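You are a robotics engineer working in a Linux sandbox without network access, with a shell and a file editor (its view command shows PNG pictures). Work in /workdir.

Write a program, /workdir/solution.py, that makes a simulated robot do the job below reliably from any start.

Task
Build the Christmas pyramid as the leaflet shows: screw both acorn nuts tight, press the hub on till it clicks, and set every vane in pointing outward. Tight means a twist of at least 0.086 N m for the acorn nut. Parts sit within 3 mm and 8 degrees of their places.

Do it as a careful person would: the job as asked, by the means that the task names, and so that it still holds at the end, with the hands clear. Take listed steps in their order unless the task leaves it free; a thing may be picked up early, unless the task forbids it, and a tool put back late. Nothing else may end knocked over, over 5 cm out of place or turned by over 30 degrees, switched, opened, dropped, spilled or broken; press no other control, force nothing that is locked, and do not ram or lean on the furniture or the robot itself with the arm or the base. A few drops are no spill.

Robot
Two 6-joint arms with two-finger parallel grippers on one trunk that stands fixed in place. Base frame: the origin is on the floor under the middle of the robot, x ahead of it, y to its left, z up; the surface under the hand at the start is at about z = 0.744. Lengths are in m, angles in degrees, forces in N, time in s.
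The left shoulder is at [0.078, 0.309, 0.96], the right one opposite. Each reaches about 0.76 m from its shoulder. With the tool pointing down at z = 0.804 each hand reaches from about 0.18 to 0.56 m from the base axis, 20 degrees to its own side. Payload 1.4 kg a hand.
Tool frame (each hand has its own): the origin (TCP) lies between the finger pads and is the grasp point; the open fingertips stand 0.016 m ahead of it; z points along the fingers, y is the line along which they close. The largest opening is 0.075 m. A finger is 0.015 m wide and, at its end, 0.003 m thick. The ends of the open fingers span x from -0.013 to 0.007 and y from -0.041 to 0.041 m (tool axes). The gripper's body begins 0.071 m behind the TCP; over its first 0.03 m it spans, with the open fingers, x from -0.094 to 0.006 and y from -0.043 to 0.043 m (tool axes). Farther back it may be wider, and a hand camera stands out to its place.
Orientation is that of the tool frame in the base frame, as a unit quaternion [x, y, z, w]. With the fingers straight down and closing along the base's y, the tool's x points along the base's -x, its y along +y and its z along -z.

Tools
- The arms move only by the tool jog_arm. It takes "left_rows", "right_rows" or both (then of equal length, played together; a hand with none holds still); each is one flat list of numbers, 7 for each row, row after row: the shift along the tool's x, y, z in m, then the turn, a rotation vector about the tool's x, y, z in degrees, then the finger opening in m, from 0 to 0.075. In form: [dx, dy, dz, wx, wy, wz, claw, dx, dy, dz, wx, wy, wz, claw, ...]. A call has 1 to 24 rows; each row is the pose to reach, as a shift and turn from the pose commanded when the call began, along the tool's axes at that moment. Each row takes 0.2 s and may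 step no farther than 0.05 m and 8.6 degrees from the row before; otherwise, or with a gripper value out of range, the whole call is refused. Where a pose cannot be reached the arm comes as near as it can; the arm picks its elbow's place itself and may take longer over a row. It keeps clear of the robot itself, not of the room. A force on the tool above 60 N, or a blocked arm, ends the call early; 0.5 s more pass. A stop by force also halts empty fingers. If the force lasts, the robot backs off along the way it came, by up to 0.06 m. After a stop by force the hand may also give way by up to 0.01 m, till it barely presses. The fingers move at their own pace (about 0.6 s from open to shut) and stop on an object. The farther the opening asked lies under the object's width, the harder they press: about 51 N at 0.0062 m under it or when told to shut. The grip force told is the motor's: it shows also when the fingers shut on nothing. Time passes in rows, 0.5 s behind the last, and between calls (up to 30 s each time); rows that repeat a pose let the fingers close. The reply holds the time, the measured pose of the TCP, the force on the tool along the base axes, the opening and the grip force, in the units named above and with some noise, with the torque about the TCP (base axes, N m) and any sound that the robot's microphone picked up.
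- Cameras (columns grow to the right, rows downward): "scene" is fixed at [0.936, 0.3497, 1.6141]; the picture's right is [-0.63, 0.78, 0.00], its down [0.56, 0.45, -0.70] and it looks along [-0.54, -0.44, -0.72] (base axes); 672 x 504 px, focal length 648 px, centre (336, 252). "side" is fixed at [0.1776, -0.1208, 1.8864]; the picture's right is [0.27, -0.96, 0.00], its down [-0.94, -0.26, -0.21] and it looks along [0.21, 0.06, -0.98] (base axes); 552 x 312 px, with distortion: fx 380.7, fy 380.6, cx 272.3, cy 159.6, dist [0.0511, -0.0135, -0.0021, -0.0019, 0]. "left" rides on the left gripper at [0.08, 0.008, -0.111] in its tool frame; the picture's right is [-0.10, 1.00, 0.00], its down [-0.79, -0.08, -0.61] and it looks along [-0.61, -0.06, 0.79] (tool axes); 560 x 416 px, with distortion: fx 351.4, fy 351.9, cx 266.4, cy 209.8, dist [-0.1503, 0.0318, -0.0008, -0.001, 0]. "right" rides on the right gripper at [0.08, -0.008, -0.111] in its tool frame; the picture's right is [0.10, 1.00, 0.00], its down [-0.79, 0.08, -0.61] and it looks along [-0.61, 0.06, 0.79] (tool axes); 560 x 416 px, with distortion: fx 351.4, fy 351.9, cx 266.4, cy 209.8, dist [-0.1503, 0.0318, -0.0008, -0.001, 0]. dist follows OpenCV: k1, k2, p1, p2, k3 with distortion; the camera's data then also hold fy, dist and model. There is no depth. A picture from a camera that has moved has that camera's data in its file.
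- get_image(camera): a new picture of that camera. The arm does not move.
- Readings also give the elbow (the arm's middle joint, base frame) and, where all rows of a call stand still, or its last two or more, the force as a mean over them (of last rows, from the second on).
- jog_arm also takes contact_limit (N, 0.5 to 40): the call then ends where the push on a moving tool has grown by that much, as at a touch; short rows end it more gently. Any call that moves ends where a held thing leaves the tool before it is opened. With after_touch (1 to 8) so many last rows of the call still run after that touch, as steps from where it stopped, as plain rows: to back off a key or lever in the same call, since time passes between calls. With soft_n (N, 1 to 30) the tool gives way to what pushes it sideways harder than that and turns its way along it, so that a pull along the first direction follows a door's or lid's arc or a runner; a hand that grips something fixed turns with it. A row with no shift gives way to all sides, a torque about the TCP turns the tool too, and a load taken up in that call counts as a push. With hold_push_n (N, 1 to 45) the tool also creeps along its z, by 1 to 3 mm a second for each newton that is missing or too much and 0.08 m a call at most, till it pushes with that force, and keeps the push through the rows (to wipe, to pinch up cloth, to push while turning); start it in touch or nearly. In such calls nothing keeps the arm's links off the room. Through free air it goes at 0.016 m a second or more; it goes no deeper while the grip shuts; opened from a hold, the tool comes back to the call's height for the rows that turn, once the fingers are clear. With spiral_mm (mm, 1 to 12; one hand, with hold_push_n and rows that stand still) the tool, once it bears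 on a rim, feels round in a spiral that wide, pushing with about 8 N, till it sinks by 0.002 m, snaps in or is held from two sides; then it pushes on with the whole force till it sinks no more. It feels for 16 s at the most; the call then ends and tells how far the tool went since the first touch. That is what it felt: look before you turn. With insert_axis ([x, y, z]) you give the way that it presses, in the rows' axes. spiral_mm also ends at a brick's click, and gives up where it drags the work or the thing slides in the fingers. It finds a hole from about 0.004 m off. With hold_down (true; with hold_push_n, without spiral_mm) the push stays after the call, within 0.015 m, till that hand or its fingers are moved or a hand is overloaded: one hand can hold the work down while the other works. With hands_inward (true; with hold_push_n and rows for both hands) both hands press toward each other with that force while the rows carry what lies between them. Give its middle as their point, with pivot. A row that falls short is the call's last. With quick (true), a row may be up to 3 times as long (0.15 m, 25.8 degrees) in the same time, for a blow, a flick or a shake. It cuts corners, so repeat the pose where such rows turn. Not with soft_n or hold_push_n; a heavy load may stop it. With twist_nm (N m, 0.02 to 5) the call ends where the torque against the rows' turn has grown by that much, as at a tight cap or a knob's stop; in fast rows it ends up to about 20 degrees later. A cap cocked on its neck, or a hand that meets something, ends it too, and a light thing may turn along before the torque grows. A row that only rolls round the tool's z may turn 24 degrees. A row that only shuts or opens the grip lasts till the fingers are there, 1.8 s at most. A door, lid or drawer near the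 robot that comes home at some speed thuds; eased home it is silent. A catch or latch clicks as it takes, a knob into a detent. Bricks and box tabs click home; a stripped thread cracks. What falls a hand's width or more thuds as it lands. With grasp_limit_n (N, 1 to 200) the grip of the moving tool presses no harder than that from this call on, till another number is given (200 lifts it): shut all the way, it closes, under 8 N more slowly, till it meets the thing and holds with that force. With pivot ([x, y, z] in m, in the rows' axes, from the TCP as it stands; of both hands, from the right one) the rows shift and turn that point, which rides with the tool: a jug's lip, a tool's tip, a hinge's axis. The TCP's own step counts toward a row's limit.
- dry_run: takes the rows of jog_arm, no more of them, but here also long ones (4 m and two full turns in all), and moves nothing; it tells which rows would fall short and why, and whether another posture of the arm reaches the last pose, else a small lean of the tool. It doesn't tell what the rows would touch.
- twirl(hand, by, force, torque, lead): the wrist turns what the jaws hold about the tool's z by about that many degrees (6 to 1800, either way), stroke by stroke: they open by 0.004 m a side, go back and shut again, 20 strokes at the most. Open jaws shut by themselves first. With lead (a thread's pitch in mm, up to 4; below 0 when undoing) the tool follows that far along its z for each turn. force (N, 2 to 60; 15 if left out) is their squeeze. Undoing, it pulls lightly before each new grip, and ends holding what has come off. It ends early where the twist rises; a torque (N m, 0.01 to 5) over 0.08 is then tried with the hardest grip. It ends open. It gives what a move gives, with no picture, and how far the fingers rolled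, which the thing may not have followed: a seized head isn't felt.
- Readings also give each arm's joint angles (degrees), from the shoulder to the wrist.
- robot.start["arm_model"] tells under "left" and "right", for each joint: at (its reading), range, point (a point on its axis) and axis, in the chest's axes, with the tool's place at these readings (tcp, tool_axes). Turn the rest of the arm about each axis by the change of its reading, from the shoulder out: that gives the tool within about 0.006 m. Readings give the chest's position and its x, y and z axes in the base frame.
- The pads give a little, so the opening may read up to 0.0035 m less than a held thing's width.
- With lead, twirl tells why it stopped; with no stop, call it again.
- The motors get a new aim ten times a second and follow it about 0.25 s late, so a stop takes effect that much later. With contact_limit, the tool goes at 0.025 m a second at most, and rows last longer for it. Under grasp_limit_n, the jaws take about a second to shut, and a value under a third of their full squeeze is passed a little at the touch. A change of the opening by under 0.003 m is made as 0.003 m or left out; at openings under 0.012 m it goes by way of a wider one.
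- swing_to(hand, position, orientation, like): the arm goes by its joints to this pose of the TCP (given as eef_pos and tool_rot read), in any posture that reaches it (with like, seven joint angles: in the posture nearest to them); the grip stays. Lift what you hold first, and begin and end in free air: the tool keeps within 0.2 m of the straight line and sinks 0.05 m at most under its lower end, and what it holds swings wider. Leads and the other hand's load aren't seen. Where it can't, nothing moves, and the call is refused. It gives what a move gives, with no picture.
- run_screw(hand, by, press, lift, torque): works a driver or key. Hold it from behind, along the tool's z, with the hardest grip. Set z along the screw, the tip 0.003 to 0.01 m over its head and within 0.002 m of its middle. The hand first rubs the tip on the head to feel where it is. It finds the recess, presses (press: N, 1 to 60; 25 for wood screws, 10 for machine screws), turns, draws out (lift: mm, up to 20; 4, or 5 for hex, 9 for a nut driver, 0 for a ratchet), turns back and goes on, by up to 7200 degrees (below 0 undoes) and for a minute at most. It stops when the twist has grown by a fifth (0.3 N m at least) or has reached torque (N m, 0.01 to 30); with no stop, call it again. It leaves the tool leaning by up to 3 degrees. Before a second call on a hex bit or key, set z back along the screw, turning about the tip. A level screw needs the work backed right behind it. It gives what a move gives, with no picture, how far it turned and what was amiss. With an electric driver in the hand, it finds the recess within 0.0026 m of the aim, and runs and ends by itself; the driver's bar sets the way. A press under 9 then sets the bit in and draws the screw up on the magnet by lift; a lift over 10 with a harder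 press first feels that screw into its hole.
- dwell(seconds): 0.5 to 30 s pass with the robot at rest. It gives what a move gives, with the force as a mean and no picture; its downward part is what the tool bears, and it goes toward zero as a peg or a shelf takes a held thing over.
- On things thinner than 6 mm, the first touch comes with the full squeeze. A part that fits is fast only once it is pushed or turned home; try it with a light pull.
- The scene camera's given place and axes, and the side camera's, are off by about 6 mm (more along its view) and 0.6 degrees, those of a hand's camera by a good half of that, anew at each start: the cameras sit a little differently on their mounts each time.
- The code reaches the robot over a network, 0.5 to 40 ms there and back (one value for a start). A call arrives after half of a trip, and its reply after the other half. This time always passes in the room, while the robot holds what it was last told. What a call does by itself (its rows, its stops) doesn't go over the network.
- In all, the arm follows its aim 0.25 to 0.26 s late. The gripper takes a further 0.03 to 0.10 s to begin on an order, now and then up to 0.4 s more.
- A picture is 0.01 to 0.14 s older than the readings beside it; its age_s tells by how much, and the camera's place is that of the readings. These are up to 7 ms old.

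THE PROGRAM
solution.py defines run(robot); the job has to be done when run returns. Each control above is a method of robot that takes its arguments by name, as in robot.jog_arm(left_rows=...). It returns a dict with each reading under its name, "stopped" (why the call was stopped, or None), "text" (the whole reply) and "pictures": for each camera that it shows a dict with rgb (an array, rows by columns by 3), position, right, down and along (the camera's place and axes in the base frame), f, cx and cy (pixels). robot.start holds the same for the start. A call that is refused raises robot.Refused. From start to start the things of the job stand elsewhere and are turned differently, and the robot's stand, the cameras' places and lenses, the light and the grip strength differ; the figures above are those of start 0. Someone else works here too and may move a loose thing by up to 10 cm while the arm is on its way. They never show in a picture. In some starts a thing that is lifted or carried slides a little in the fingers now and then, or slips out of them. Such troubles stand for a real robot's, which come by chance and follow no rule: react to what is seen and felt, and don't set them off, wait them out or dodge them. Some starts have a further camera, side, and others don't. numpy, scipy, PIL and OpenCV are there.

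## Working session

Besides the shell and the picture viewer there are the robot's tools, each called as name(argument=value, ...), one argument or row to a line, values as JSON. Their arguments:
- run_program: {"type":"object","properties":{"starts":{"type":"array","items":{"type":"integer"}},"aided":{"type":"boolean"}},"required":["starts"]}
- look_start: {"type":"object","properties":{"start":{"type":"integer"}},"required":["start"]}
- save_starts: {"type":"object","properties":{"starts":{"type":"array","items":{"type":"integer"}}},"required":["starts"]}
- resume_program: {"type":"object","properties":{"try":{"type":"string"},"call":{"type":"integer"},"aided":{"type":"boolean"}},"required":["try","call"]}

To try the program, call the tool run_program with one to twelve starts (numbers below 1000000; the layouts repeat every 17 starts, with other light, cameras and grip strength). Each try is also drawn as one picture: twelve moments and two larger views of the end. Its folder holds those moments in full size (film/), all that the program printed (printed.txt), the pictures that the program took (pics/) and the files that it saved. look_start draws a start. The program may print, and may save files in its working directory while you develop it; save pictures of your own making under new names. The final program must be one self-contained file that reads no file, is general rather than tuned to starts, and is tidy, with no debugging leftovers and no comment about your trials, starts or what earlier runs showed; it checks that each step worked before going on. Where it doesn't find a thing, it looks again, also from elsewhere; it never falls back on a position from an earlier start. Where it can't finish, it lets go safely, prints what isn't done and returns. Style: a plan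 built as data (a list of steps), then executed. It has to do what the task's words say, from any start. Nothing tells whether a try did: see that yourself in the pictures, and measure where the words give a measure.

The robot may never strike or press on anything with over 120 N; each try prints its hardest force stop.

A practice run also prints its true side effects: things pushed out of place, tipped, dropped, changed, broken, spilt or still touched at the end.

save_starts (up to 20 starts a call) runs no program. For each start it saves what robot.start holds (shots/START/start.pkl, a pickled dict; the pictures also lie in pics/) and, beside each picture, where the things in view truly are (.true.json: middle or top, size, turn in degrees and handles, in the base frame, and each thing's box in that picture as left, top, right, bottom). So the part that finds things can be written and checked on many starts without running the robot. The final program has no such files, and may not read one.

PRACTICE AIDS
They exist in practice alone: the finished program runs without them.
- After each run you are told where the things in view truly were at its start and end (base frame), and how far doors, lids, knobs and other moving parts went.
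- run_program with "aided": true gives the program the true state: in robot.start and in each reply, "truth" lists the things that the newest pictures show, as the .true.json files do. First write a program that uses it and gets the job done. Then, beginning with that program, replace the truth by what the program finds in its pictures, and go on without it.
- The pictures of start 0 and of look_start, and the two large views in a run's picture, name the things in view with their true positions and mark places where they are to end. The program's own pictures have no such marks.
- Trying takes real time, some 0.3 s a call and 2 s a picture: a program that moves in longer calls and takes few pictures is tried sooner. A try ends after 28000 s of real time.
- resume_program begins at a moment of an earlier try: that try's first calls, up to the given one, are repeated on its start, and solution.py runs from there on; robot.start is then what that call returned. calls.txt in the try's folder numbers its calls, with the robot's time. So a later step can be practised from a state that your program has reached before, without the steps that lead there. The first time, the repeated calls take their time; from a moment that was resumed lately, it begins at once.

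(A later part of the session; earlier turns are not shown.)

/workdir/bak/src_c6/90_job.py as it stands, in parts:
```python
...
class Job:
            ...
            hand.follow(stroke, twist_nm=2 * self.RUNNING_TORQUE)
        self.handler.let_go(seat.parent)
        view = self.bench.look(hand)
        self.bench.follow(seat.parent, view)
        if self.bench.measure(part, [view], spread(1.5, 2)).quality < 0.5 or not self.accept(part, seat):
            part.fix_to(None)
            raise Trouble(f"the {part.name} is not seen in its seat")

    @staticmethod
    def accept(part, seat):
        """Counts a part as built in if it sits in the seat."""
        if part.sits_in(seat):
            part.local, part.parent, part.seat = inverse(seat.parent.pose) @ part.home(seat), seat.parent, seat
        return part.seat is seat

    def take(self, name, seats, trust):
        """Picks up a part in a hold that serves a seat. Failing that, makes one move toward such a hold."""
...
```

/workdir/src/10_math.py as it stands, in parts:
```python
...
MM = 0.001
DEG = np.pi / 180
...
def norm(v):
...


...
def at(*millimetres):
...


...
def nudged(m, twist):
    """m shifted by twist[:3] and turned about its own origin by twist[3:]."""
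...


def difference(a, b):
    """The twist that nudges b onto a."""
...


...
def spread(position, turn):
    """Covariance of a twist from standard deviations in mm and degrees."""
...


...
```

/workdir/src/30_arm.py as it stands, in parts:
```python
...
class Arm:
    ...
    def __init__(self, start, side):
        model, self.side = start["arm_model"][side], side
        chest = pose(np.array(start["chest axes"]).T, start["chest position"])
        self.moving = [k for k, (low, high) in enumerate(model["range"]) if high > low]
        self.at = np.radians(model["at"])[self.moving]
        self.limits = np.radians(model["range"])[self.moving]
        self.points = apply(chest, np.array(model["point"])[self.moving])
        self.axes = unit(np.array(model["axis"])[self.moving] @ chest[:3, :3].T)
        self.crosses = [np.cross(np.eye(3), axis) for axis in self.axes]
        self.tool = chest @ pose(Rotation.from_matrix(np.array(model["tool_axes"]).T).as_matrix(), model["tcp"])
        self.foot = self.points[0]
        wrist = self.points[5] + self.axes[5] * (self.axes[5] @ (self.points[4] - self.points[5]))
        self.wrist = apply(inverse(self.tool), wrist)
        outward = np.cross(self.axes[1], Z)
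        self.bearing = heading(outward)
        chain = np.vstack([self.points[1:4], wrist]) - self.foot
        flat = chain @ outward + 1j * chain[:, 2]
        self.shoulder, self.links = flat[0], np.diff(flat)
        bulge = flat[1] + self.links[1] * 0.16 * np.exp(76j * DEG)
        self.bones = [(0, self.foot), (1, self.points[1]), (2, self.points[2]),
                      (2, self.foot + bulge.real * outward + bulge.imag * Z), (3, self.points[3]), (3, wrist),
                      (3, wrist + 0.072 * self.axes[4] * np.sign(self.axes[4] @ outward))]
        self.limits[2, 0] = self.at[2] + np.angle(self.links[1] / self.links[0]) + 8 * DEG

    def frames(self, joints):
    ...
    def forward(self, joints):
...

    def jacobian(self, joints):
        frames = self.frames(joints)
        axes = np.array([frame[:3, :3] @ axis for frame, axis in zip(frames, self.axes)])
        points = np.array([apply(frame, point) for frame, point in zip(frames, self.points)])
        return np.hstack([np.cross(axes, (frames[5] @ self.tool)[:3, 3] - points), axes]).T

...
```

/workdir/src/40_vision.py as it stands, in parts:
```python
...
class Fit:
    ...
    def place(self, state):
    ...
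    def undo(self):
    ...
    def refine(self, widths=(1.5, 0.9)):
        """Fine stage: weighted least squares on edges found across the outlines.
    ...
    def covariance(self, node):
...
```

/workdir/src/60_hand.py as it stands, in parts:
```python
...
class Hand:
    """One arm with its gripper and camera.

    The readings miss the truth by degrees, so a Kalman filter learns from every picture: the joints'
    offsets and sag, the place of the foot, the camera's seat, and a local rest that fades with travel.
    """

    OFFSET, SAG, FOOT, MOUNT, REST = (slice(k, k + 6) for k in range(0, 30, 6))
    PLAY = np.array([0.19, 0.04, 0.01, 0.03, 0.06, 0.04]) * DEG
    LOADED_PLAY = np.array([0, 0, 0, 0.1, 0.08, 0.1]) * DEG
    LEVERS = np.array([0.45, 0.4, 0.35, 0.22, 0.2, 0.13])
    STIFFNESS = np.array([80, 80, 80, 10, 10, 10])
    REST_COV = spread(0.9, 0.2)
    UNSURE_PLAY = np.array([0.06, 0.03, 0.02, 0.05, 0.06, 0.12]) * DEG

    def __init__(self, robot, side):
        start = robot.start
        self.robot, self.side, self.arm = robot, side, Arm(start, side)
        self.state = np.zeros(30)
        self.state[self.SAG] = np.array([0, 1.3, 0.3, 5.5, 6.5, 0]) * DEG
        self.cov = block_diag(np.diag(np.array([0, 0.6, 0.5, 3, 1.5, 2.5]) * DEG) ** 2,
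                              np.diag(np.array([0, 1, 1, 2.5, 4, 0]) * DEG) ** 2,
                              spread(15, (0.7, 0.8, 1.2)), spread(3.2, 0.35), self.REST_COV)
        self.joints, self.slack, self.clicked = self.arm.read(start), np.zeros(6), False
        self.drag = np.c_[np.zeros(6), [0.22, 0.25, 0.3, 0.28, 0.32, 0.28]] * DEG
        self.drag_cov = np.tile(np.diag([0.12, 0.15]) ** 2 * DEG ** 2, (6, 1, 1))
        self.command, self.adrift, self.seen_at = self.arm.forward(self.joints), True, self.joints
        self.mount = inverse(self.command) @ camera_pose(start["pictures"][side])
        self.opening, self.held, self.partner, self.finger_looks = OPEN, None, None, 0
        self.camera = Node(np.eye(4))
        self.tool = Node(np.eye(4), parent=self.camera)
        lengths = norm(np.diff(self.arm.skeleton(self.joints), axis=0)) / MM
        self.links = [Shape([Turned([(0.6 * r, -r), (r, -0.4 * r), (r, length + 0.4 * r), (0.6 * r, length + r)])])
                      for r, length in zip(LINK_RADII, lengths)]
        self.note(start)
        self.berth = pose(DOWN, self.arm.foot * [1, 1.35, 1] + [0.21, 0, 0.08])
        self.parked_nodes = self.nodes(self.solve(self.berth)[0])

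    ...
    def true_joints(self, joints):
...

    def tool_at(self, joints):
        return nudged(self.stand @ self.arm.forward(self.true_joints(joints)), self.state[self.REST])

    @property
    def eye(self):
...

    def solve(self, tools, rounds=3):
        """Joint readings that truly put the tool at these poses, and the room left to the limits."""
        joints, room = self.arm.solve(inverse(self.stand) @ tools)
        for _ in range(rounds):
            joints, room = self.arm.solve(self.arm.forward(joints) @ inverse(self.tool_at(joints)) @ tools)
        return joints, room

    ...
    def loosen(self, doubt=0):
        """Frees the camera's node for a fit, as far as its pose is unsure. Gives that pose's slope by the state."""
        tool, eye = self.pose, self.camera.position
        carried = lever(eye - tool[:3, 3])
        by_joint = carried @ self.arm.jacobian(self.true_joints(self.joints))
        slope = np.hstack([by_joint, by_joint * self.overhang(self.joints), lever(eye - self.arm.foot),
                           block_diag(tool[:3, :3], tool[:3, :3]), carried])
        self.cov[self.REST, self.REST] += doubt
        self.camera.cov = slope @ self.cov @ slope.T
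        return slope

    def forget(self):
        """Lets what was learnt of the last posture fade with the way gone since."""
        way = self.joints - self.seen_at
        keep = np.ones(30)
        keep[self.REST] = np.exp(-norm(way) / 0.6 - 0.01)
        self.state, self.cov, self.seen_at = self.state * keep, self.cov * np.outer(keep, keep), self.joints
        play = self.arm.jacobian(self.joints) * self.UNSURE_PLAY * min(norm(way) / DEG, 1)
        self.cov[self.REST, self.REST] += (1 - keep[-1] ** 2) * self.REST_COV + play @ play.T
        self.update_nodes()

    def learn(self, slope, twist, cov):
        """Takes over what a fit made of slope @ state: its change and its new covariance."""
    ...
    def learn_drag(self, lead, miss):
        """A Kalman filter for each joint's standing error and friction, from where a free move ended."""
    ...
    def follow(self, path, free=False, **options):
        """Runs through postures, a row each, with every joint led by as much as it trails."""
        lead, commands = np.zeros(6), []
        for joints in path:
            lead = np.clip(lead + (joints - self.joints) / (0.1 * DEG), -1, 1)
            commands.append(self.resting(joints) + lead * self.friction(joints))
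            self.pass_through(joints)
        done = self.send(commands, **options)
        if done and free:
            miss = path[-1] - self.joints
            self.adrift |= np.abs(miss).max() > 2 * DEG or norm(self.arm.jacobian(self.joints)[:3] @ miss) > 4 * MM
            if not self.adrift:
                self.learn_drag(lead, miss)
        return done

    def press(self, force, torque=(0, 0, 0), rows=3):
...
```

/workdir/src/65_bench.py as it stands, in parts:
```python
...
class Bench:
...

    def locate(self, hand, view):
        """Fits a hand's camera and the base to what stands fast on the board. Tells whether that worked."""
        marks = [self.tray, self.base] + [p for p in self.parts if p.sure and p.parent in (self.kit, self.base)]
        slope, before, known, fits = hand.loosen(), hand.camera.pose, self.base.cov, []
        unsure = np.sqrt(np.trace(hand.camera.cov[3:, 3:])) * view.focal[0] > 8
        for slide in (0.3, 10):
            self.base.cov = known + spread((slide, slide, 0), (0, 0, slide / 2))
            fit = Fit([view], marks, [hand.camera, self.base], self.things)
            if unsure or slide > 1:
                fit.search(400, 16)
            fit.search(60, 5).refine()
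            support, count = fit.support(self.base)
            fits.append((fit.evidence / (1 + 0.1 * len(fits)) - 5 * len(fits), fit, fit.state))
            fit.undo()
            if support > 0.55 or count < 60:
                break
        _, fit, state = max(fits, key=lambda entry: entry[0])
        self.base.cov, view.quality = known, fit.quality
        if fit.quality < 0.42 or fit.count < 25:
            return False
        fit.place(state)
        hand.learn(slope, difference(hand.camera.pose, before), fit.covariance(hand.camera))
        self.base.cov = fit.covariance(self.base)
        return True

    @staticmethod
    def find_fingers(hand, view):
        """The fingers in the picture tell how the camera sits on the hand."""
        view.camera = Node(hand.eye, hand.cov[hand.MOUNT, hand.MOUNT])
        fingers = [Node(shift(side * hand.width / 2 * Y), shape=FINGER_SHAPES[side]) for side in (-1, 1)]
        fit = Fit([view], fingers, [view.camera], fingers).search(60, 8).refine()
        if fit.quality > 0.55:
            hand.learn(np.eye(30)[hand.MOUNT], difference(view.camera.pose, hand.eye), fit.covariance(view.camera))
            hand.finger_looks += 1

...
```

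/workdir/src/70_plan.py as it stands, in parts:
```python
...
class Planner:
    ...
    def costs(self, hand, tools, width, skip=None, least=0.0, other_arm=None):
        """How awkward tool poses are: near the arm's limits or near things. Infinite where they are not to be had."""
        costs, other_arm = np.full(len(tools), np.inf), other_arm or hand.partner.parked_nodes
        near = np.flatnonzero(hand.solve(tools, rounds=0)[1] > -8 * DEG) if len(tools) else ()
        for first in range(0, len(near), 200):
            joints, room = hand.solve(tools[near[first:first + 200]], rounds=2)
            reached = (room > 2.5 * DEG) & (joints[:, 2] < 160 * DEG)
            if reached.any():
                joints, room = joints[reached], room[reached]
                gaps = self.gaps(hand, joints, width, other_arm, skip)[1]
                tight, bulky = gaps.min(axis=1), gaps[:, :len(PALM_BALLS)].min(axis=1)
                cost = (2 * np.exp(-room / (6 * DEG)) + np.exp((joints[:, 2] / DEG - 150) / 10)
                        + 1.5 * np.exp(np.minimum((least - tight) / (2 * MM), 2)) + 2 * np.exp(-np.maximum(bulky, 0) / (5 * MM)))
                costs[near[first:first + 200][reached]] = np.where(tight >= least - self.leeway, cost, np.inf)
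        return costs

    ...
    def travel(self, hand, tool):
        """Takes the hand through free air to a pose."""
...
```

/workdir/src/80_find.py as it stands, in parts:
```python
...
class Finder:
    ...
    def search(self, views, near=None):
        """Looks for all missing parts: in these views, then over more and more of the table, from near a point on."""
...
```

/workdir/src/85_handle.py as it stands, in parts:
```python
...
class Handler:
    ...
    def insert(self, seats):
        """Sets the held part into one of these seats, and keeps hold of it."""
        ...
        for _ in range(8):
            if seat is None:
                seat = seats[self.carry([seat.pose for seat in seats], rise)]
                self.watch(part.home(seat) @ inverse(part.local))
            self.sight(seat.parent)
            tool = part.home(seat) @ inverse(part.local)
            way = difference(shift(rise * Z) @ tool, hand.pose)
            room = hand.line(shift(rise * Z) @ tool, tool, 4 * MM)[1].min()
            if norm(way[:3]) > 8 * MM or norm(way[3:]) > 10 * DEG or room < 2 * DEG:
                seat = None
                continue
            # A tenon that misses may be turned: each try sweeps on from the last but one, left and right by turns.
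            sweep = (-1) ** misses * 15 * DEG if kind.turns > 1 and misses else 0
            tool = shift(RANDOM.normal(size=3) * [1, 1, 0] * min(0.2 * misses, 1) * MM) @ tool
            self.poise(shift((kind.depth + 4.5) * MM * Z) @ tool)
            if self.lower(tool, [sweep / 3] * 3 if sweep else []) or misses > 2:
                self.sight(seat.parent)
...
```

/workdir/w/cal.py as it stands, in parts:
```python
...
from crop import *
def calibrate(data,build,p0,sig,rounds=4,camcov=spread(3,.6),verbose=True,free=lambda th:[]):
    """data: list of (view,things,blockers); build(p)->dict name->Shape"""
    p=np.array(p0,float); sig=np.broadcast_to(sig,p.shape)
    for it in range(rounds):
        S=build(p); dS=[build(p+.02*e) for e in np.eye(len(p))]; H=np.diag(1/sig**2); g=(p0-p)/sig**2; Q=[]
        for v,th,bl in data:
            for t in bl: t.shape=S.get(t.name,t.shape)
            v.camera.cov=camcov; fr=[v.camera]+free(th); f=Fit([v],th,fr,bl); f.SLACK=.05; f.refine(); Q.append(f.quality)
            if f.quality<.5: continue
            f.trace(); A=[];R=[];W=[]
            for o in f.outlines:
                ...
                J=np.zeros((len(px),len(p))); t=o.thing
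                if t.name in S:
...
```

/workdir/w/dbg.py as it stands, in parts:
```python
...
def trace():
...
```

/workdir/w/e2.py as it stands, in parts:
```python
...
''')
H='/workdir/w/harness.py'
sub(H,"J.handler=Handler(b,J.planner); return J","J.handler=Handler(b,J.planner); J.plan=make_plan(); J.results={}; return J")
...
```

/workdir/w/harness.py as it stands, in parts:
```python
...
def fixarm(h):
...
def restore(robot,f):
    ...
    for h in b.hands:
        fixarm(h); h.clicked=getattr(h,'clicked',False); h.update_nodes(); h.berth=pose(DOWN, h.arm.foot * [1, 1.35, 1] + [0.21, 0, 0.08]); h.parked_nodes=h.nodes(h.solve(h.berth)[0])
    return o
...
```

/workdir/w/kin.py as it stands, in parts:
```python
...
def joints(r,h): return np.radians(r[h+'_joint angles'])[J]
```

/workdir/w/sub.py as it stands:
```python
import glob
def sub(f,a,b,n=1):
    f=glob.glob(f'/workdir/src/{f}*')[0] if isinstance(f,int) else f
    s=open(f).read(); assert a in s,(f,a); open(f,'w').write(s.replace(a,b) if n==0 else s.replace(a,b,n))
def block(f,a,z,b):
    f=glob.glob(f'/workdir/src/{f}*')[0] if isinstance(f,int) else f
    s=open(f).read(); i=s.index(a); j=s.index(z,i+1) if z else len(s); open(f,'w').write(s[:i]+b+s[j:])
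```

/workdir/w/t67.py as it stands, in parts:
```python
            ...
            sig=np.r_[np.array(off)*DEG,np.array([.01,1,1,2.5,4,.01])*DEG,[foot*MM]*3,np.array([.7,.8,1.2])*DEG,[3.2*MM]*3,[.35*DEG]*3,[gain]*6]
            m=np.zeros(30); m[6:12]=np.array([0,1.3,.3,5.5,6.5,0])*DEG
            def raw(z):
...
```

```bash
cd /workdir/w && cat > e1.py <<'E'
from sub import *
sub(60,'''    offsets and sag, the place of the foot, the camera's seat, and a local rest that fades with travel.
''','''    offsets and sag, the place of the foot, the camera's seat, a shift that grows as the arm stretches out,
    and a local rest that fades with travel.
''')
sub(60,'OFFSET, SAG, FOOT, MOUNT, REST = (slice(k, k + 6) for k in range(0, 30, 6))','OFFSET, SAG, FOOT, MOUNT, STRETCH, REST = (slice(k, k + 6) for k in range(0, 36, 6))')
sub(60,'np.zeros(30)','np.zeros(36)')
sub(60,'''spread(3.2, 0.35), self.REST_COV)
''','''spread(3.2, 0.35), spread((7, 4, 3), 0), self.REST_COV)
        # The more the wrist's pitch is off, the more a stretched arm falls short.
        coupling = np.eye(36)
        coupling[self.STRETCH.start, 3] = -0.15
        self.cov = coupling @ self.cov @ coupling.T
''')
sub(60,'''    def tool_at(self, joints):
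        return nudged(self.stand @ self.arm.forward(self.true_joints(joints)), self.state[self.REST])
''','''    def tool_at(self, joints):
        rest = self.state[self.REST] + self.arm.stretch(joints)[..., None] * self.state[self.STRETCH]
        return nudged(self.stand @ self.arm.forward(self.true_joints(joints)), rest)
''')
sub(60,'def solve(self, tools, rounds=3)','def solve(self, tools, rounds=7)')
sub(60,'block_diag(tool[:3, :3], tool[:3, :3]), carried])','block_diag(tool[:3, :3], tool[:3, :3]), carried * self.arm.stretch(self.joints), carried])')
sub(60,'np.ones(30)','np.ones(36)')
sub(65,'np.eye(30)[hand.MOUNT]','np.eye(36)[hand.MOUNT]')
sub(70,'rounds=2','rounds=4')
sub(30,'''        self.limits[2, 0] = self.at[2] + np.angle(self.links[1] / self.links[0]) + 8 * DEG
''','''        self.straight = self.at[2] + np.angle(self.links[1] / self.links[0])
        self.limits[2, 0] = self.straight + 8 * DEG
''')
sub(30,'''    def jacobian(self''','''    def stretch(self, joints):
        """How far the arm is stretched out ahead, from 0 to 1."""
        bend = np.sin((joints[..., 2] - self.straight) / 2)
        return np.clip(1 - bend / np.maximum(0.6 * np.cos(joints[..., 0]), 0.1), 0, 1)

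    def jacobian(self''')
block(65,'    def locate','    @staticmethod','''    def locate(self, hand, view):
        """Fits a hand's camera and the base to what stands fast on the board. Tells whether that worked.

        Where the base does not match, it may have slid, or the hand may be farther off than was thought.
        """
        marks = [self.tray, self.base] + [p for p in self.parts if p.sure and p.parent in (self.kit, self.base)]
        before, hand_cov, base_cov, fits = hand.camera.pose, hand.cov, self.base.cov, []
        for slide, doubt in ((0.3, 0), (10, 0), (0.3, 6)):
            hand.cov, self.base.cov = hand_cov.copy(), base_cov + spread((slide, slide, 0), (0, 0, slide / 2))
            slope = hand.loosen(spread(doubt, doubt / 10))
            fit = Fit([view], marks, [hand.camera, self.base], self.things)
            if fits or np.sqrt(np.trace(hand.camera.cov[3:, 3:])) * view.focal[0] > 8:
                fit.search(400, 16)
            fit.search(60, 5).refine()
            support, count = fit.support(self.base)
            fits.append((fit.evidence / (1 + 0.1 * len(fits)) - 5 * len(fits), fit, fit.state, hand.cov))
            fit.undo()
            if len(fits) == 1 and (support > 0.55 or count < 60):
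                break
        _, fit, state, hand.cov = max(fits, key=lambda entry: entry[0])
        self.base.cov, view.quality = base_cov, fit.quality
        if fit.quality < 0.42 or fit.count < 25:
            return False
        fit.place(state)
        hand.learn(slope, difference(hand.camera.pose, before), fit.covariance(hand.camera))
        self.base.cov = fit.covariance(self.base)
        return True

''')
sub(60,'''            self.adrift |= np.abs(miss).max() > 2 * DEG or norm(self.arm.jacobian(self.joints)[:3] @ miss) > 4 * MM
            if not self.adrift:
                self.learn_drag(lead, miss)
''','''            self.adrift |= np.abs(miss).max() > 2 * DEG
            if not self.adrift:
                self.learn_drag(lead, miss)
            self.adrift |= norm(self.arm.jacobian(self.joints)[:3] @ miss) > 4 * MM
''')
sub(85,'if norm(way[:3]) > 8 * MM or','if norm(way[:3] * [1, 1, 0.5]) > 8 * MM or')
sub('/workdir/w/harness.py','''        fixarm(h);''','''        if len(h.state)==30: h.state=np.insert(h.state,[24]*6,0); h.cov=np.insert(np.insert(h.cov,[24]*6,0,0),[24]*6,0,1); h.cov[24:30,24:30]=spread((12,4,3),0); h.arm.straight=h.arm.limits[2,0]-8*DEG
        fixarm(h);''')
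E
python e1.py; cd ..; cat src/10_math.py | head -80; cat src/90_job.py
```

```text
import contextlib
import functools
import itertools
import re
from collections import Counter, namedtuple
from dataclasses import dataclass

import cv2
import numpy as np
from scipy.linalg import block_diag
from scipy.ndimage import maximum_filter
from scipy.sparse.csgraph import dijkstra
from scipy.spatial import ConvexHull
from scipy.spatial.transform import Rotation

MM = 0.001
DEG = np.pi / 180
HANDS = ("left", "right")
X, Y, Z = np.eye(3)
RANDOM = np.random.default_rng(0)


# ---------------------------------------------------------------------------
# Poses: 4 x 4 matrices. Most helpers also take stacks of them.
# ---------------------------------------------------------------------------

def norm(v):
    return np.sqrt(np.sum(np.square(v), axis=-1))


def unit(v):
    v = np.asarray(v, float)
    return v / np.maximum(norm(v), 1e-12)[..., None]


def rot(vector):
    """Rotation matrix of a rotation vector."""
    return Rotation.from_rotvec(np.asarray(vector, float)).as_matrix()


def rotvec(matrix):
    return Rotation.from_matrix(matrix).as_rotvec()


def pose(rotation=np.eye(3), position=(0, 0, 0)):
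    rotation, position = np.asarray(rotation), np.asarray(position)
    result = np.zeros(np.broadcast_shapes(rotation.shape[:-2], position.shape[:-1]) + (4, 4))
    result[..., :3, :3] = rotation
    result[..., :3, 3] = position
    result[..., 3, 3] = 1
    return result


def shift(vector):
    return pose(position=vector)


def at(*millimetres):
    return shift(np.array(millimetres) * MM)


def spin(angle):
    """Pose turned about z."""
    return pose(rot(np.multiply.outer(angle, Z)))


def swung(m, centre, angle):
    """m turned about the upright line through centre."""
    return shift(centre) @ spin(angle) @ shift(-centre) @ m


def tilted(tilts):
    """A tilt about x and y, in degrees."""
    return pose(rot(np.r_[tilts, 0] * DEG))


def inverse(m):
    back = np.swapaxes(m[..., :3, :3], -1, -2)
    return pose(back, -(back @ m[..., :3, 3:])[..., 0])



# ---------------------------------------------------------------------------
# The job: the leaflet as a list of steps, and how each kind of step is done.
# ---------------------------------------------------------------------------

# A step: what is done, to which kind of part, and the part that takes it with the seats it has for it.
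Step = namedtuple("Step", "action name host seats", defaults=(None, ()))


def make_plan():
    recesses = [at(side * RECESS_SPAN, 0, DISC_TOP - RECESS_DEPTH) for side in (-1, 1)]
    sockets = [spin(k * np.pi / 3) @ at(SOCKET_SPAN, 0, HUB_TOP - PEG) for k in range(6)]
    return [
        Step("set in", "carousel", "base", [at(0, 0, WASHER_TOP)]),
        Step("set in", "spruce", "carousel", recesses),
        Step("set in", "angel", "carousel", recesses),
        *[Step("set in", "tea light", "base", [at(x, y, BASE_TOP - CUP_DEPTH)]) for x, y in CUPS],
        *[Step("set in", "pillar", "base", [at(0, side * PILLAR_SPAN, BASE_TOP - TENON)]) for side in (-1, 1)],
        Step("check", "pyramid"),
        Step("set in", "beam", "base", [at(0, 0, BEAM_SEAT) @ spin(turn) for turn in (0, np.pi)]),
        *[Step("set in", "nut", "pillar", [at(0, 0, NUT_SEAT + THREAD_LENGTH)]), Step("screw tight", "nut")] * 2,
        Step("set in", "hub", "carousel", [at(0, 0, SPINDLE_TOP - HUB_BORE)]),
        Step("press home", "hub"),
        *[Step("set in", "vane", "hub", sockets)] * 6,
        Step("check", "pyramid"),
    ]


class Job:
    ATTEMPTS = 10
    EASY, HARD = 4.0, 5.0
    RUNNING_TORQUE, TIGHT_READING = 0.05, 0.165

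    def __init__(self, robot, plan):
        self.plan, self.results = plan, {}
        self.bench = Bench(robot)
        self.planner = Planner(self.bench)
        self.finder = Finder(self.bench, self.planner)
        self.handler = Handler(self.bench, self.planner)

    def undone(self):
        """The numbers of the steps that are not done, or whose parts have come loose since."""
        return [number for number in range(len(self.plan))
                if number not in self.results or not all(part.seat for part in self.results[number])]

    def carry_out(self):
        """Works through the plan. Each action gives the parts that it has seen to, or raises Trouble."""
        actions = {"set in": self.set_in, "screw tight": self.screw_tight, "press home": self.press_home,
                   "check": self.check}
        attempts = Counter()
        while self.undone() and attempts[self.undone()[0]] < self.ATTEMPTS:
            number = self.undone()[0]
            step = self.plan[number]
            self.planner.leeway = np.clip(attempts[number] - 1, 0, 3) * MM
            try:
                self.handler.give_back()
                self.results[number] = actions[step.action](step, attempts[number])
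            except Trouble as trouble:
                print(f"{step.action} {step.name}: {trouble}")
            attempts[number] += 1

    def withdraw(self):
        """Lets go of everything and takes the hands clear."""
        bench = self.bench
        with contextlib.suppress(Trouble, bench.robot.Refused):
            self.handler.give_back()
        for hand in 2 * sorted(bench.hands, key=lambda each: -norm(each.pose[:3, 3] - bench.base.position)):
            with contextlib.suppress(Trouble, bench.robot.Refused):
                self.planner.park(hand)

    def check(self, step, attempt):
        """Looks the pyramid over from both sides, for parts that have been knocked out of their seats."""
        bench, views = self.bench, []
        parts = [part for part in bench.parts if part.seat and part.name in ("spruce", "angel", "tea light", "vane")]
        middle = np.mean([part.middle for part in parts], axis=0)
        for hand in bench.hands:
            views += self.finder.view_of(middle, 0.36, 35, 0, [hand])
        for name in ROTOR:
            for host in bench.built(name):
                bench.follow(host, views)
        for part in parts:
            if not bench.still_there(part, views, 0.42):
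                part.come_loose()
                raise Trouble(f"a {part.name} is not seen in its seat")
        return parts

    def take_stock(self, name):
        """Makes sure of every loose part whose place is in doubt, and that one of this kind is at hand."""
        bench = self.bench
        for _ in range(12):
            doubtful = [part for part in bench.parts if not (part.sure or part.seat)]
            if not doubtful:
                break
            views = self.finder.inspect(doubtful[0])
            if bench.missing(doubtful[0].name):
                self.finder.search(views, doubtful[0].middle)
        if not bench.loose(name):
            self.finder.search([])
        if not bench.loose(name):
            raise Trouble(f"no {name} is to be seen")

    # Setting a part in.

    def free_seats(self, step):
        seats = [Node(local, parent=host) for host in self.bench.built(step.host) for local in step.seats]
        taken = [part.seat.position for part in self.bench.parts if part.seat]
        return [seat for seat in seats if all(norm(seat.position - other) > 9 * MM for other in taken)]

    def set_in(self, step, attempt):
        bench, handler, seats = self.bench, self.handler, self.free_seats(step)
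        for _ in range(7):
            self.take_stock(step.name)
            for part, seat in itertools.product(bench.loose(step.name), seats):
                if part.sits_in(seat):
                    part.build_in(seat)
                    return [part]
            part = self.take(step.name, seats, min(0.1 * attempt, 0.3))
            if part:
                break
        else:
            raise Trouble(f"the {step.name} cannot be brought to its seat")
        seat = handler.insert(seats)
        if part.kind.twist:
            handler.wind(-part.kind.twist * DEG, 2 * self.RUNNING_TORQUE)
        handler.let_go()
        part.build_in(seat)
        views = bench.looks(handler.watchers)
        bench.follow(seat.parent, views)
        if not bench.still_there(part, views, 0.48):
            part.come_loose()
            raise Trouble(f"the {part.name} is not seen in its seat")
        return [part]

    def take(self, name, seats, trust):
        """Picks up a part in a hold that serves a seat. Failing that, makes one move toward such a hold."""
        handler, host, starts = self.handler, seats[0].parent, []
        parts = sorted(self.bench.loose(name), key=lambda part: norm(part.position[:2]))
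        ends = handler.seat_costs(parts[0], [seat.pose for seat in seats]).min(axis=1, keepdims=True)
        for part in parts:
            starts.append(handler.start_costs(part).min(axis=1, keepdims=True))
            if (starts[-1] + ends).min() < self.EASY:
                break
        starts = np.concatenate(starts, axis=1)
        cost, (hold, index) = (starts + ends).min(), handler.cheapest(parts[0], starts + ends)
        if cost > self.HARD and host.name in ROTOR:
            angles = np.radians(np.arange(-180, 180, 30))
            ends = np.concatenate([handler.seat_costs(parts[0], [seats[0].pose]) for _ in self.rotor_at(angles)], axis=1)
            bearings = np.array([heading(seat.local[:3, 3]) for seat in seats])
            turns = np.array([min(wrapped(angle + bearings[0] - bearings), key=abs) for angle in angles])
            costs = (starts.min(axis=1, keepdims=True) + ends).min(axis=(0, 2, 3, 4)) + 0.3 * np.abs(turns)
            if costs.min() < cost - 1:
                return self.turn_rotor(turns[np.argmin(costs)], host)
        if cost < np.inf:
            handler.pick(parts[index], hold, trust)
            return parts[index]
        part = parts[handler.cheapest(parts[0], starts)[1]]
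        hold, where = handler.stopover(part, ends.min(axis=1, keepdims=True))
        if hold is None:
            return handler.shove(part)
        handler.pick(part, hold, trust)
        return handler.put_down(where)

    def rotor_at(self, angles):
        """Pictures the carousel, with all that rides on it, turned by each of these angles."""
        carousel = self.bench.built("carousel")[0]
        before = carousel.local
        for angle in angles:
            carousel.local = before @ spin(angle)
            yield angle
        carousel.local = before

    def turn_rotor(self, angle, host):
        """Turns the carousel by this angle, or a good share of it, holding any part that rides on it."""
        handler, carousel = self.handler, self.bench.built("carousel")[0]
        for turn in (angle, angle / 2, angle / 4):
            options = []
            for part in [part for part in self.bench.parts if part.rides_on(host)]:
                costs, samples = np.zeros(2), np.linspace(0, turn, int(abs(turn) / (35 * DEG)) + 2)
                for _ in self.rotor_at(samples):
                    costs = np.maximum(handler.costs(part, [part.pose], 0, costs < np.inf).T, costs.T).T
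                options.append((part, costs))
            part, costs = min(options, key=lambda option: option[1].min())
            if costs.min() < np.inf:
                break
        else:
            raise Trouble("the carousel cannot be turned")
        hold = handler.cheapest(part, costs)[0]
        self.bench.follow(host, handler.reach_for(part, hold))
        handler.close_on(part, hold, 15)
        angles = turn * np.sin(np.linspace(0, np.pi / 2, int(abs(turn) / (4 * DEG)) + 4)[1:]) ** 2
        hold.hand.glide(*[part.pose @ hold.tool for _ in self.rotor_at(angles)], step=15 * MM)
        carousel.local = carousel.local @ spin(turn)
        handler.let_go()
        self.bench.follow(host, [self.bench.look(hold.hand)])

    # Screwing a nut down.

    def turning_hold(self, nut):
        """A hold from which the hand can turn far clockwise, and how far."""
        costs = self.handler.costs(nut, [nut.pose], 0)
        worst = np.maximum.accumulate(np.concatenate([np.roll(costs, k, axis=3) for k in range(14)], axis=1), axis=1)
        spans = np.radians(nut.kind.yaws[:14])
        worst += 12 / np.maximum(spans, 1e-3)[:, None, None, None]
        if worst.min() > 100:
            raise Trouble("no hand can turn the nut")
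        hold, index = self.handler.cheapest(nut, worst)
        return hold, spans[index]

    def screw_tight(self, step, attempt):
        bench, handler = self.bench, self.handler
        nut = min(bench.built(step.name), key=lambda part: part.fast)
        hold, span = self.turning_hold(nut)
        hand, torque = hold.hand, self.RUNNING_TORQUE

        def postures(start, end, step):
            angles = np.linspace(start, end, int(abs(end - start) / (step * DEG)) + 2)[1:]
            return hand.solve(nut.pose @ spin(-angles) @ hold.tool)[0]

        def turned():
            return wrapped(-heading((inverse(nut.pose) @ hand.pose @ inverse(hold.tool))[:3, 0]) - span / 2) + span / 2

        bench.follow(nut, handler.reach_for(nut, hold))
        handler.close_on(nut, hold, 14)
        for stroke in range(int(10 * 2 * np.pi / span)):
            ran_free = hand.follow(postures(0, span, 8), twist_nm=torque)
            hand.jaws(hold.grip.width * MM + 12 * MM)
            hand.anchor()
            nut.local[2, 3] = max(nut.local[2, 3] - THREAD_PITCH * MM * turned() / (2 * np.pi), NUT_SEAT * MM)
            nut.seat.local = shift(nut.local[2, 3] * Z)
            hand.follow(postures(turned(), 0, 8))
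            if stroke % 3 == 0 or not ran_free:
                bench.jolt()
                bench.follow(nut, [bench.look(hand)])
            hand.glide(nut.pose @ hold.tool)
            handler.squeeze(nut, 280 * torque if ran_free else 35)
            if not ran_free:
                if self.twist(hand, postures(0, min(span, 50 * DEG), 2)):
                    handler.let_go()
                    nut.fast = True
                    return [nut]
                torque = min(torque + 0.015, 0.1)
        raise Trouble("the nut does not get tight")

    def twist(self, hand, postures):
        """Turns on through these postures till the torque shows that the nut is tight."""
        readings = [0.0, 0.0]
        for joints in postures:
            hand.follow([joints])
            readings.append(hand.torque[2])
            if np.mean(readings[-3:]) > self.TIGHT_READING:
                return True
        return False

    # Pressing the hub on.

    def press_home(self, step, attempt):
        hub = self.bench.built(step.name)[0]
        if not any(hand.clicked for hand in self.bench.hands):
            self.press_on(hub)
        hub.local, hub.seat.local = (at(0, 0, -CLICK_TRAVEL) @ local for local in (hub.local, hub.seat.local))
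        return [hub]

    def press_on(self, hub):
        """Presses on the middle of the hub with the fingertips, harder and harder, till it is heard to catch."""
        bench, options, tools = self.bench, [], fingertips_at(apply(hub.pose, HUB_TOP * MM * Z))
        for hand in bench.hands:
            costs = sum(self.planner.costs(hand, shift(up * Z) @ tools, SHUT, hub) for up in (0, LIFT)) / 2
            for k in np.argsort(costs)[:min(np.sum(costs < np.inf), 80)]:
                give = norm(hand.strain(hand.solve(tools[k])[0], -40 * Z)[3:])
                options.append((costs[k] + give / (5 * DEG), k, hand))
        if not options:
            raise Trouble("no hand reaches the hub")
        _, k, hand = min(options, key=lambda option: option[0])
        hand.opening = SHUT
        self.planner.go(hand, shift(LIFT * Z) @ tools[k])
        bench.follow(hub, [bench.look(hand)])
        top = apply(hub.pose, HUB_TOP * MM * Z)
        tool = fingertips_at(top)[k]
        hand.glide(shift(15 * MM * Z) @ tool, shift(-2 * MM * Z) @ tool, step=2 * MM)
        for force in (8, 14, 20, 25, 30, 35, 40, 44, 48):
            hand.press(-force * Z, np.cross(top - apply(tool, PAD), -force * Z), rows=1)
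            if hand.clicked or norm(hand.pose[:3, 3] - tool[:3, 3]) > 14 * MM:
                break
        for force in (8, 0):
            hand.press(-force * Z, rows=1)
        hand.glide(shift(LIFT * Z) @ hand.pose)
        bench.jolt()
        views = [bench.look(hand)]
        bench.follow(hub, views)
        if not hand.clicked:
            if not bench.still_there(hub, views, 0.42):
                hub.come_loose()
            raise Trouble("the hub was not heard to click")


def run(robot):
    job = Job(robot, make_plan())
    try:
        job.finder.survey()
        job.carry_out()
    except (Trouble, robot.Refused) as trouble:
        print(f"Stopped: {trouble}.")
    job.withdraw()
    undone = [f"{job.plan[number].action} {job.plan[number].name}" for number in job.undone()]
    print("Not done: " + ", ".join(undone) if undone else "The pyramid is built.")
```

```bash
cd /workdir/w && export OMP_NUM_THREADS=1 OPENBLAS_NUM_THREADS=1 && sed -n 80,126p ../src/10_math.py; cat mock.py | head -60; (timeout 550 python mock.py 9 | grep -v snap | tail -30 | cut -c1-200)
```

```text
def apply(m, points):
    points = np.asarray(points, float)
    origin = m[..., :3, 3] if points.ndim == 1 else m[..., None, :3, 3]
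    return points @ np.swapaxes(m[..., :3, :3], -1, -2) + origin


def nudged(m, twist):
    """m shifted by twist[:3] and turned about its own origin by twist[3:]."""
    return pose(rot(twist[..., 3:]) @ m[..., :3, :3], m[..., :3, 3] + twist[..., :3])


def difference(a, b):
    """The twist that nudges b onto a."""
    turn = rotvec(a[..., :3, :3] @ np.swapaxes(b[..., :3, :3], -1, -2))
    return np.concatenate([a[..., :3, 3] - b[..., :3, 3], turn], axis=-1)


def angle_between(a, b):
    return np.arccos(np.clip(np.sum(unit(a) * unit(b), axis=-1), -1, 1))


def heading(v):
    return np.arctan2(v[..., 1], v[..., 0])


def wrapped(angle, period=2 * np.pi):
    return (angle + period / 2) % period - period / 2


def tilt_onto(a, b):
    """The smallest rotation that takes direction a to direction b."""
    axis = np.cross(a, b)
    return rot((unit(axis) if norm(axis) > 1e-9 else X) * angle_between(a, b))


def spread(position, turn):
    """Covariance of a twist from standard deviations in mm and degrees."""
    return np.diag(np.r_[np.broadcast_to(position, 3) * MM, np.broadcast_to(turn, 3) * DEG] ** 2)


def lever(offset):
    """Carries a twist over to an origin that lies at offset from its own."""
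    result = np.eye(6)
    result[:3, 3:] = np.cross(np.eye(3), offset).T
    return result
from harness import *
class Mock:
    Refused=RuntimeError
    def __init__(s,b): s.b=b; s.q={h.side:h.joints for h in b.hands}; s.c={h.side:h.command for h in b.hands}; s.w={h.side:h.width for h in b.hands}; s.t=0; s.turn=0
    def rep(s,stopped=None):
        r=dict(t=s.t,stopped=stopped,text='heard: snap' if s.pressing and s.b.built('hub') else '')
        for h in s.b.hands:
            T=h.arm.forward(s.q[h.side]); j=np.zeros(7); j[h.arm.moving]=s.q[h.side]/DEG
            r.update({h.side+k:v for k,v in {'_eef_pos':T[:3,3],'_tool_rot':Rotation.from_matrix(T[:3,:3]).as_quat(),'_joint angles':j,'_gripper_width':s.w[h.side],'_ft_force':[0,0,0],'_wrist_torque':[0,0,.2],'_grip_force':0}.items()})
        return r
    def jog_arm(s,**k):
        for h in s.b.hands:
            if h.side+'_rows' in k:
                R=np.array(k[h.side+'_rows']).reshape(-1,7); s.t+=.5+.2*len(R); Ts=s.c[h.side]@pose(rot(R[:,3:6]*DEG),R[:,:3]); q,room=h.arm.solve(Ts)
                if room.min()<0: print('   MOCK unreachable',q[room.argmin()]/DEG)
                s.c[h.side]=Ts[-1]; e=q[-1]-s.q[h.side]
                if not s.pressing: 
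                    for qq in q: e=qq-s.q[h.side]; s.q[h.side]=qq-np.clip(e,-h.friction(qq),h.friction(qq))
                s.w[h.side]=R[-1,6] or s.J.handler.hold.grip.width*MM-MM
                if 'twist_nm' in k:
                    s.turn+=len(R)*7.8
                    if s.turn>2300: s.turn=0; return s.rep('torque')
        return s.rep()
    pressing=False
    def swing_to(s,hand,position,orientation,like): s.c[hand]=pose(Rotation.from_quat(orientation).as_matrix(),position); return s.rep()
    def get_image(s,camera): return s.rep()
    def dwell(s,seconds): s.t+=seconds; return s.rep()
P0=Hand.press
def pr(h,*a,**k): REAL[0].pressing=True; r=P0(h,*a,**k); REAL[0].pressing=False; return r
Hand.press=pr
Bench.look=lambda s,h:s.robot.get_image(camera=h.side) and types.SimpleNamespace(camera=Node(np.eye(4)))
Bench.still_there=lambda *a:True
Hand.resting=lambda s,q:q+s.drag[:,0]
W0=Handler.watch
def wa(s,t):
    W0(s,t); p=s.hold.hand.held.position; out.append('[%.0f %.0f]'%(angle_between(*[p-h.camera.position for h in s.bench.hands])/DEG,norm(p-s.watchers[0].camera.position)*100) if len(s.watchers)>1 else '[NONE]')
Handler.watch=wa
Bench.measure=lambda *a,**k:types.SimpleNamespace(quality=.8,count=100,evidence=45)
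Bench.follow=lambda *a:1
def insp(s,p):
    t=apply(p.pose,np.array(p.kind.patch.point)*MM); v=[v for sw in(-40,40) for v in s.view_of(t,.21+1.2*p.shape.radius,50,sw)]; p.sure=True
    if getattr(p,'moved',0) and p.tilt<45*DEG: p.local=s.bench.landed(p.shape,pose(tilt_onto(p.axis,Z)@p.local[:3,:3],p.position))
    p.moved=1
    if not p.kind.folds: p.local=p.local@spin(heading(p.local[2,:3]))
    if len(v)<2: print('  few views',p.name)
    return v
Finder.inspect=insp
S0=Part.sits_in
def si(p,seat,*a):
    r=S0(p,seat); d=difference(p.pose,p.home(seat))
    return norm(d[:3])<.006
Part.sits_in=si
C0=Handler.cheapest; out=[]
def ch(s,p,c):
    if sys._getframe(1).f_code.co_name=='pick' or c.min()==np.inf: return C0(s,p,c)
    i=np.unravel_index(np.argmin(c),c.shape); out.append('%s%s:%s%d/%.1f'%({'stopover':'STOP-','turn_rotor':'TURN-','turning_hold':'span%d-'%(15*i[1])}.get(sys._getframe(1).f_code.co_name,''),p.name[:3],'LR'[i[0]],LEANS[i[4]],c.min())); return C0(s,p,c)
Handler.cheapest=ch
def main(s):
    b,V=restore(None,s if '/' in s else f'found{s}.pkl'); J=mkjob(b); M=REAL[0]=Mock(b); M.J=J; t=time.process_time(); out.clear(); b.robot.n=0
    J.plan=[st for st in make_plan() if st.name not in KINDS or not b.missing(st.name)]
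9 ok cpu 45 t 1503 calls 781 car:R58/2.5 [90 29] spr:L54/3.8 [103 32] ang:L-100/0.5 STOP-ang:L68/5.0 ang:R-7/1.6 [59 32] tea:R14/1.4 [104 40] tea:R21/1.7 [72 31] tea:R-14/1.4 [91 40] tea:R28/2.2 [120 
```

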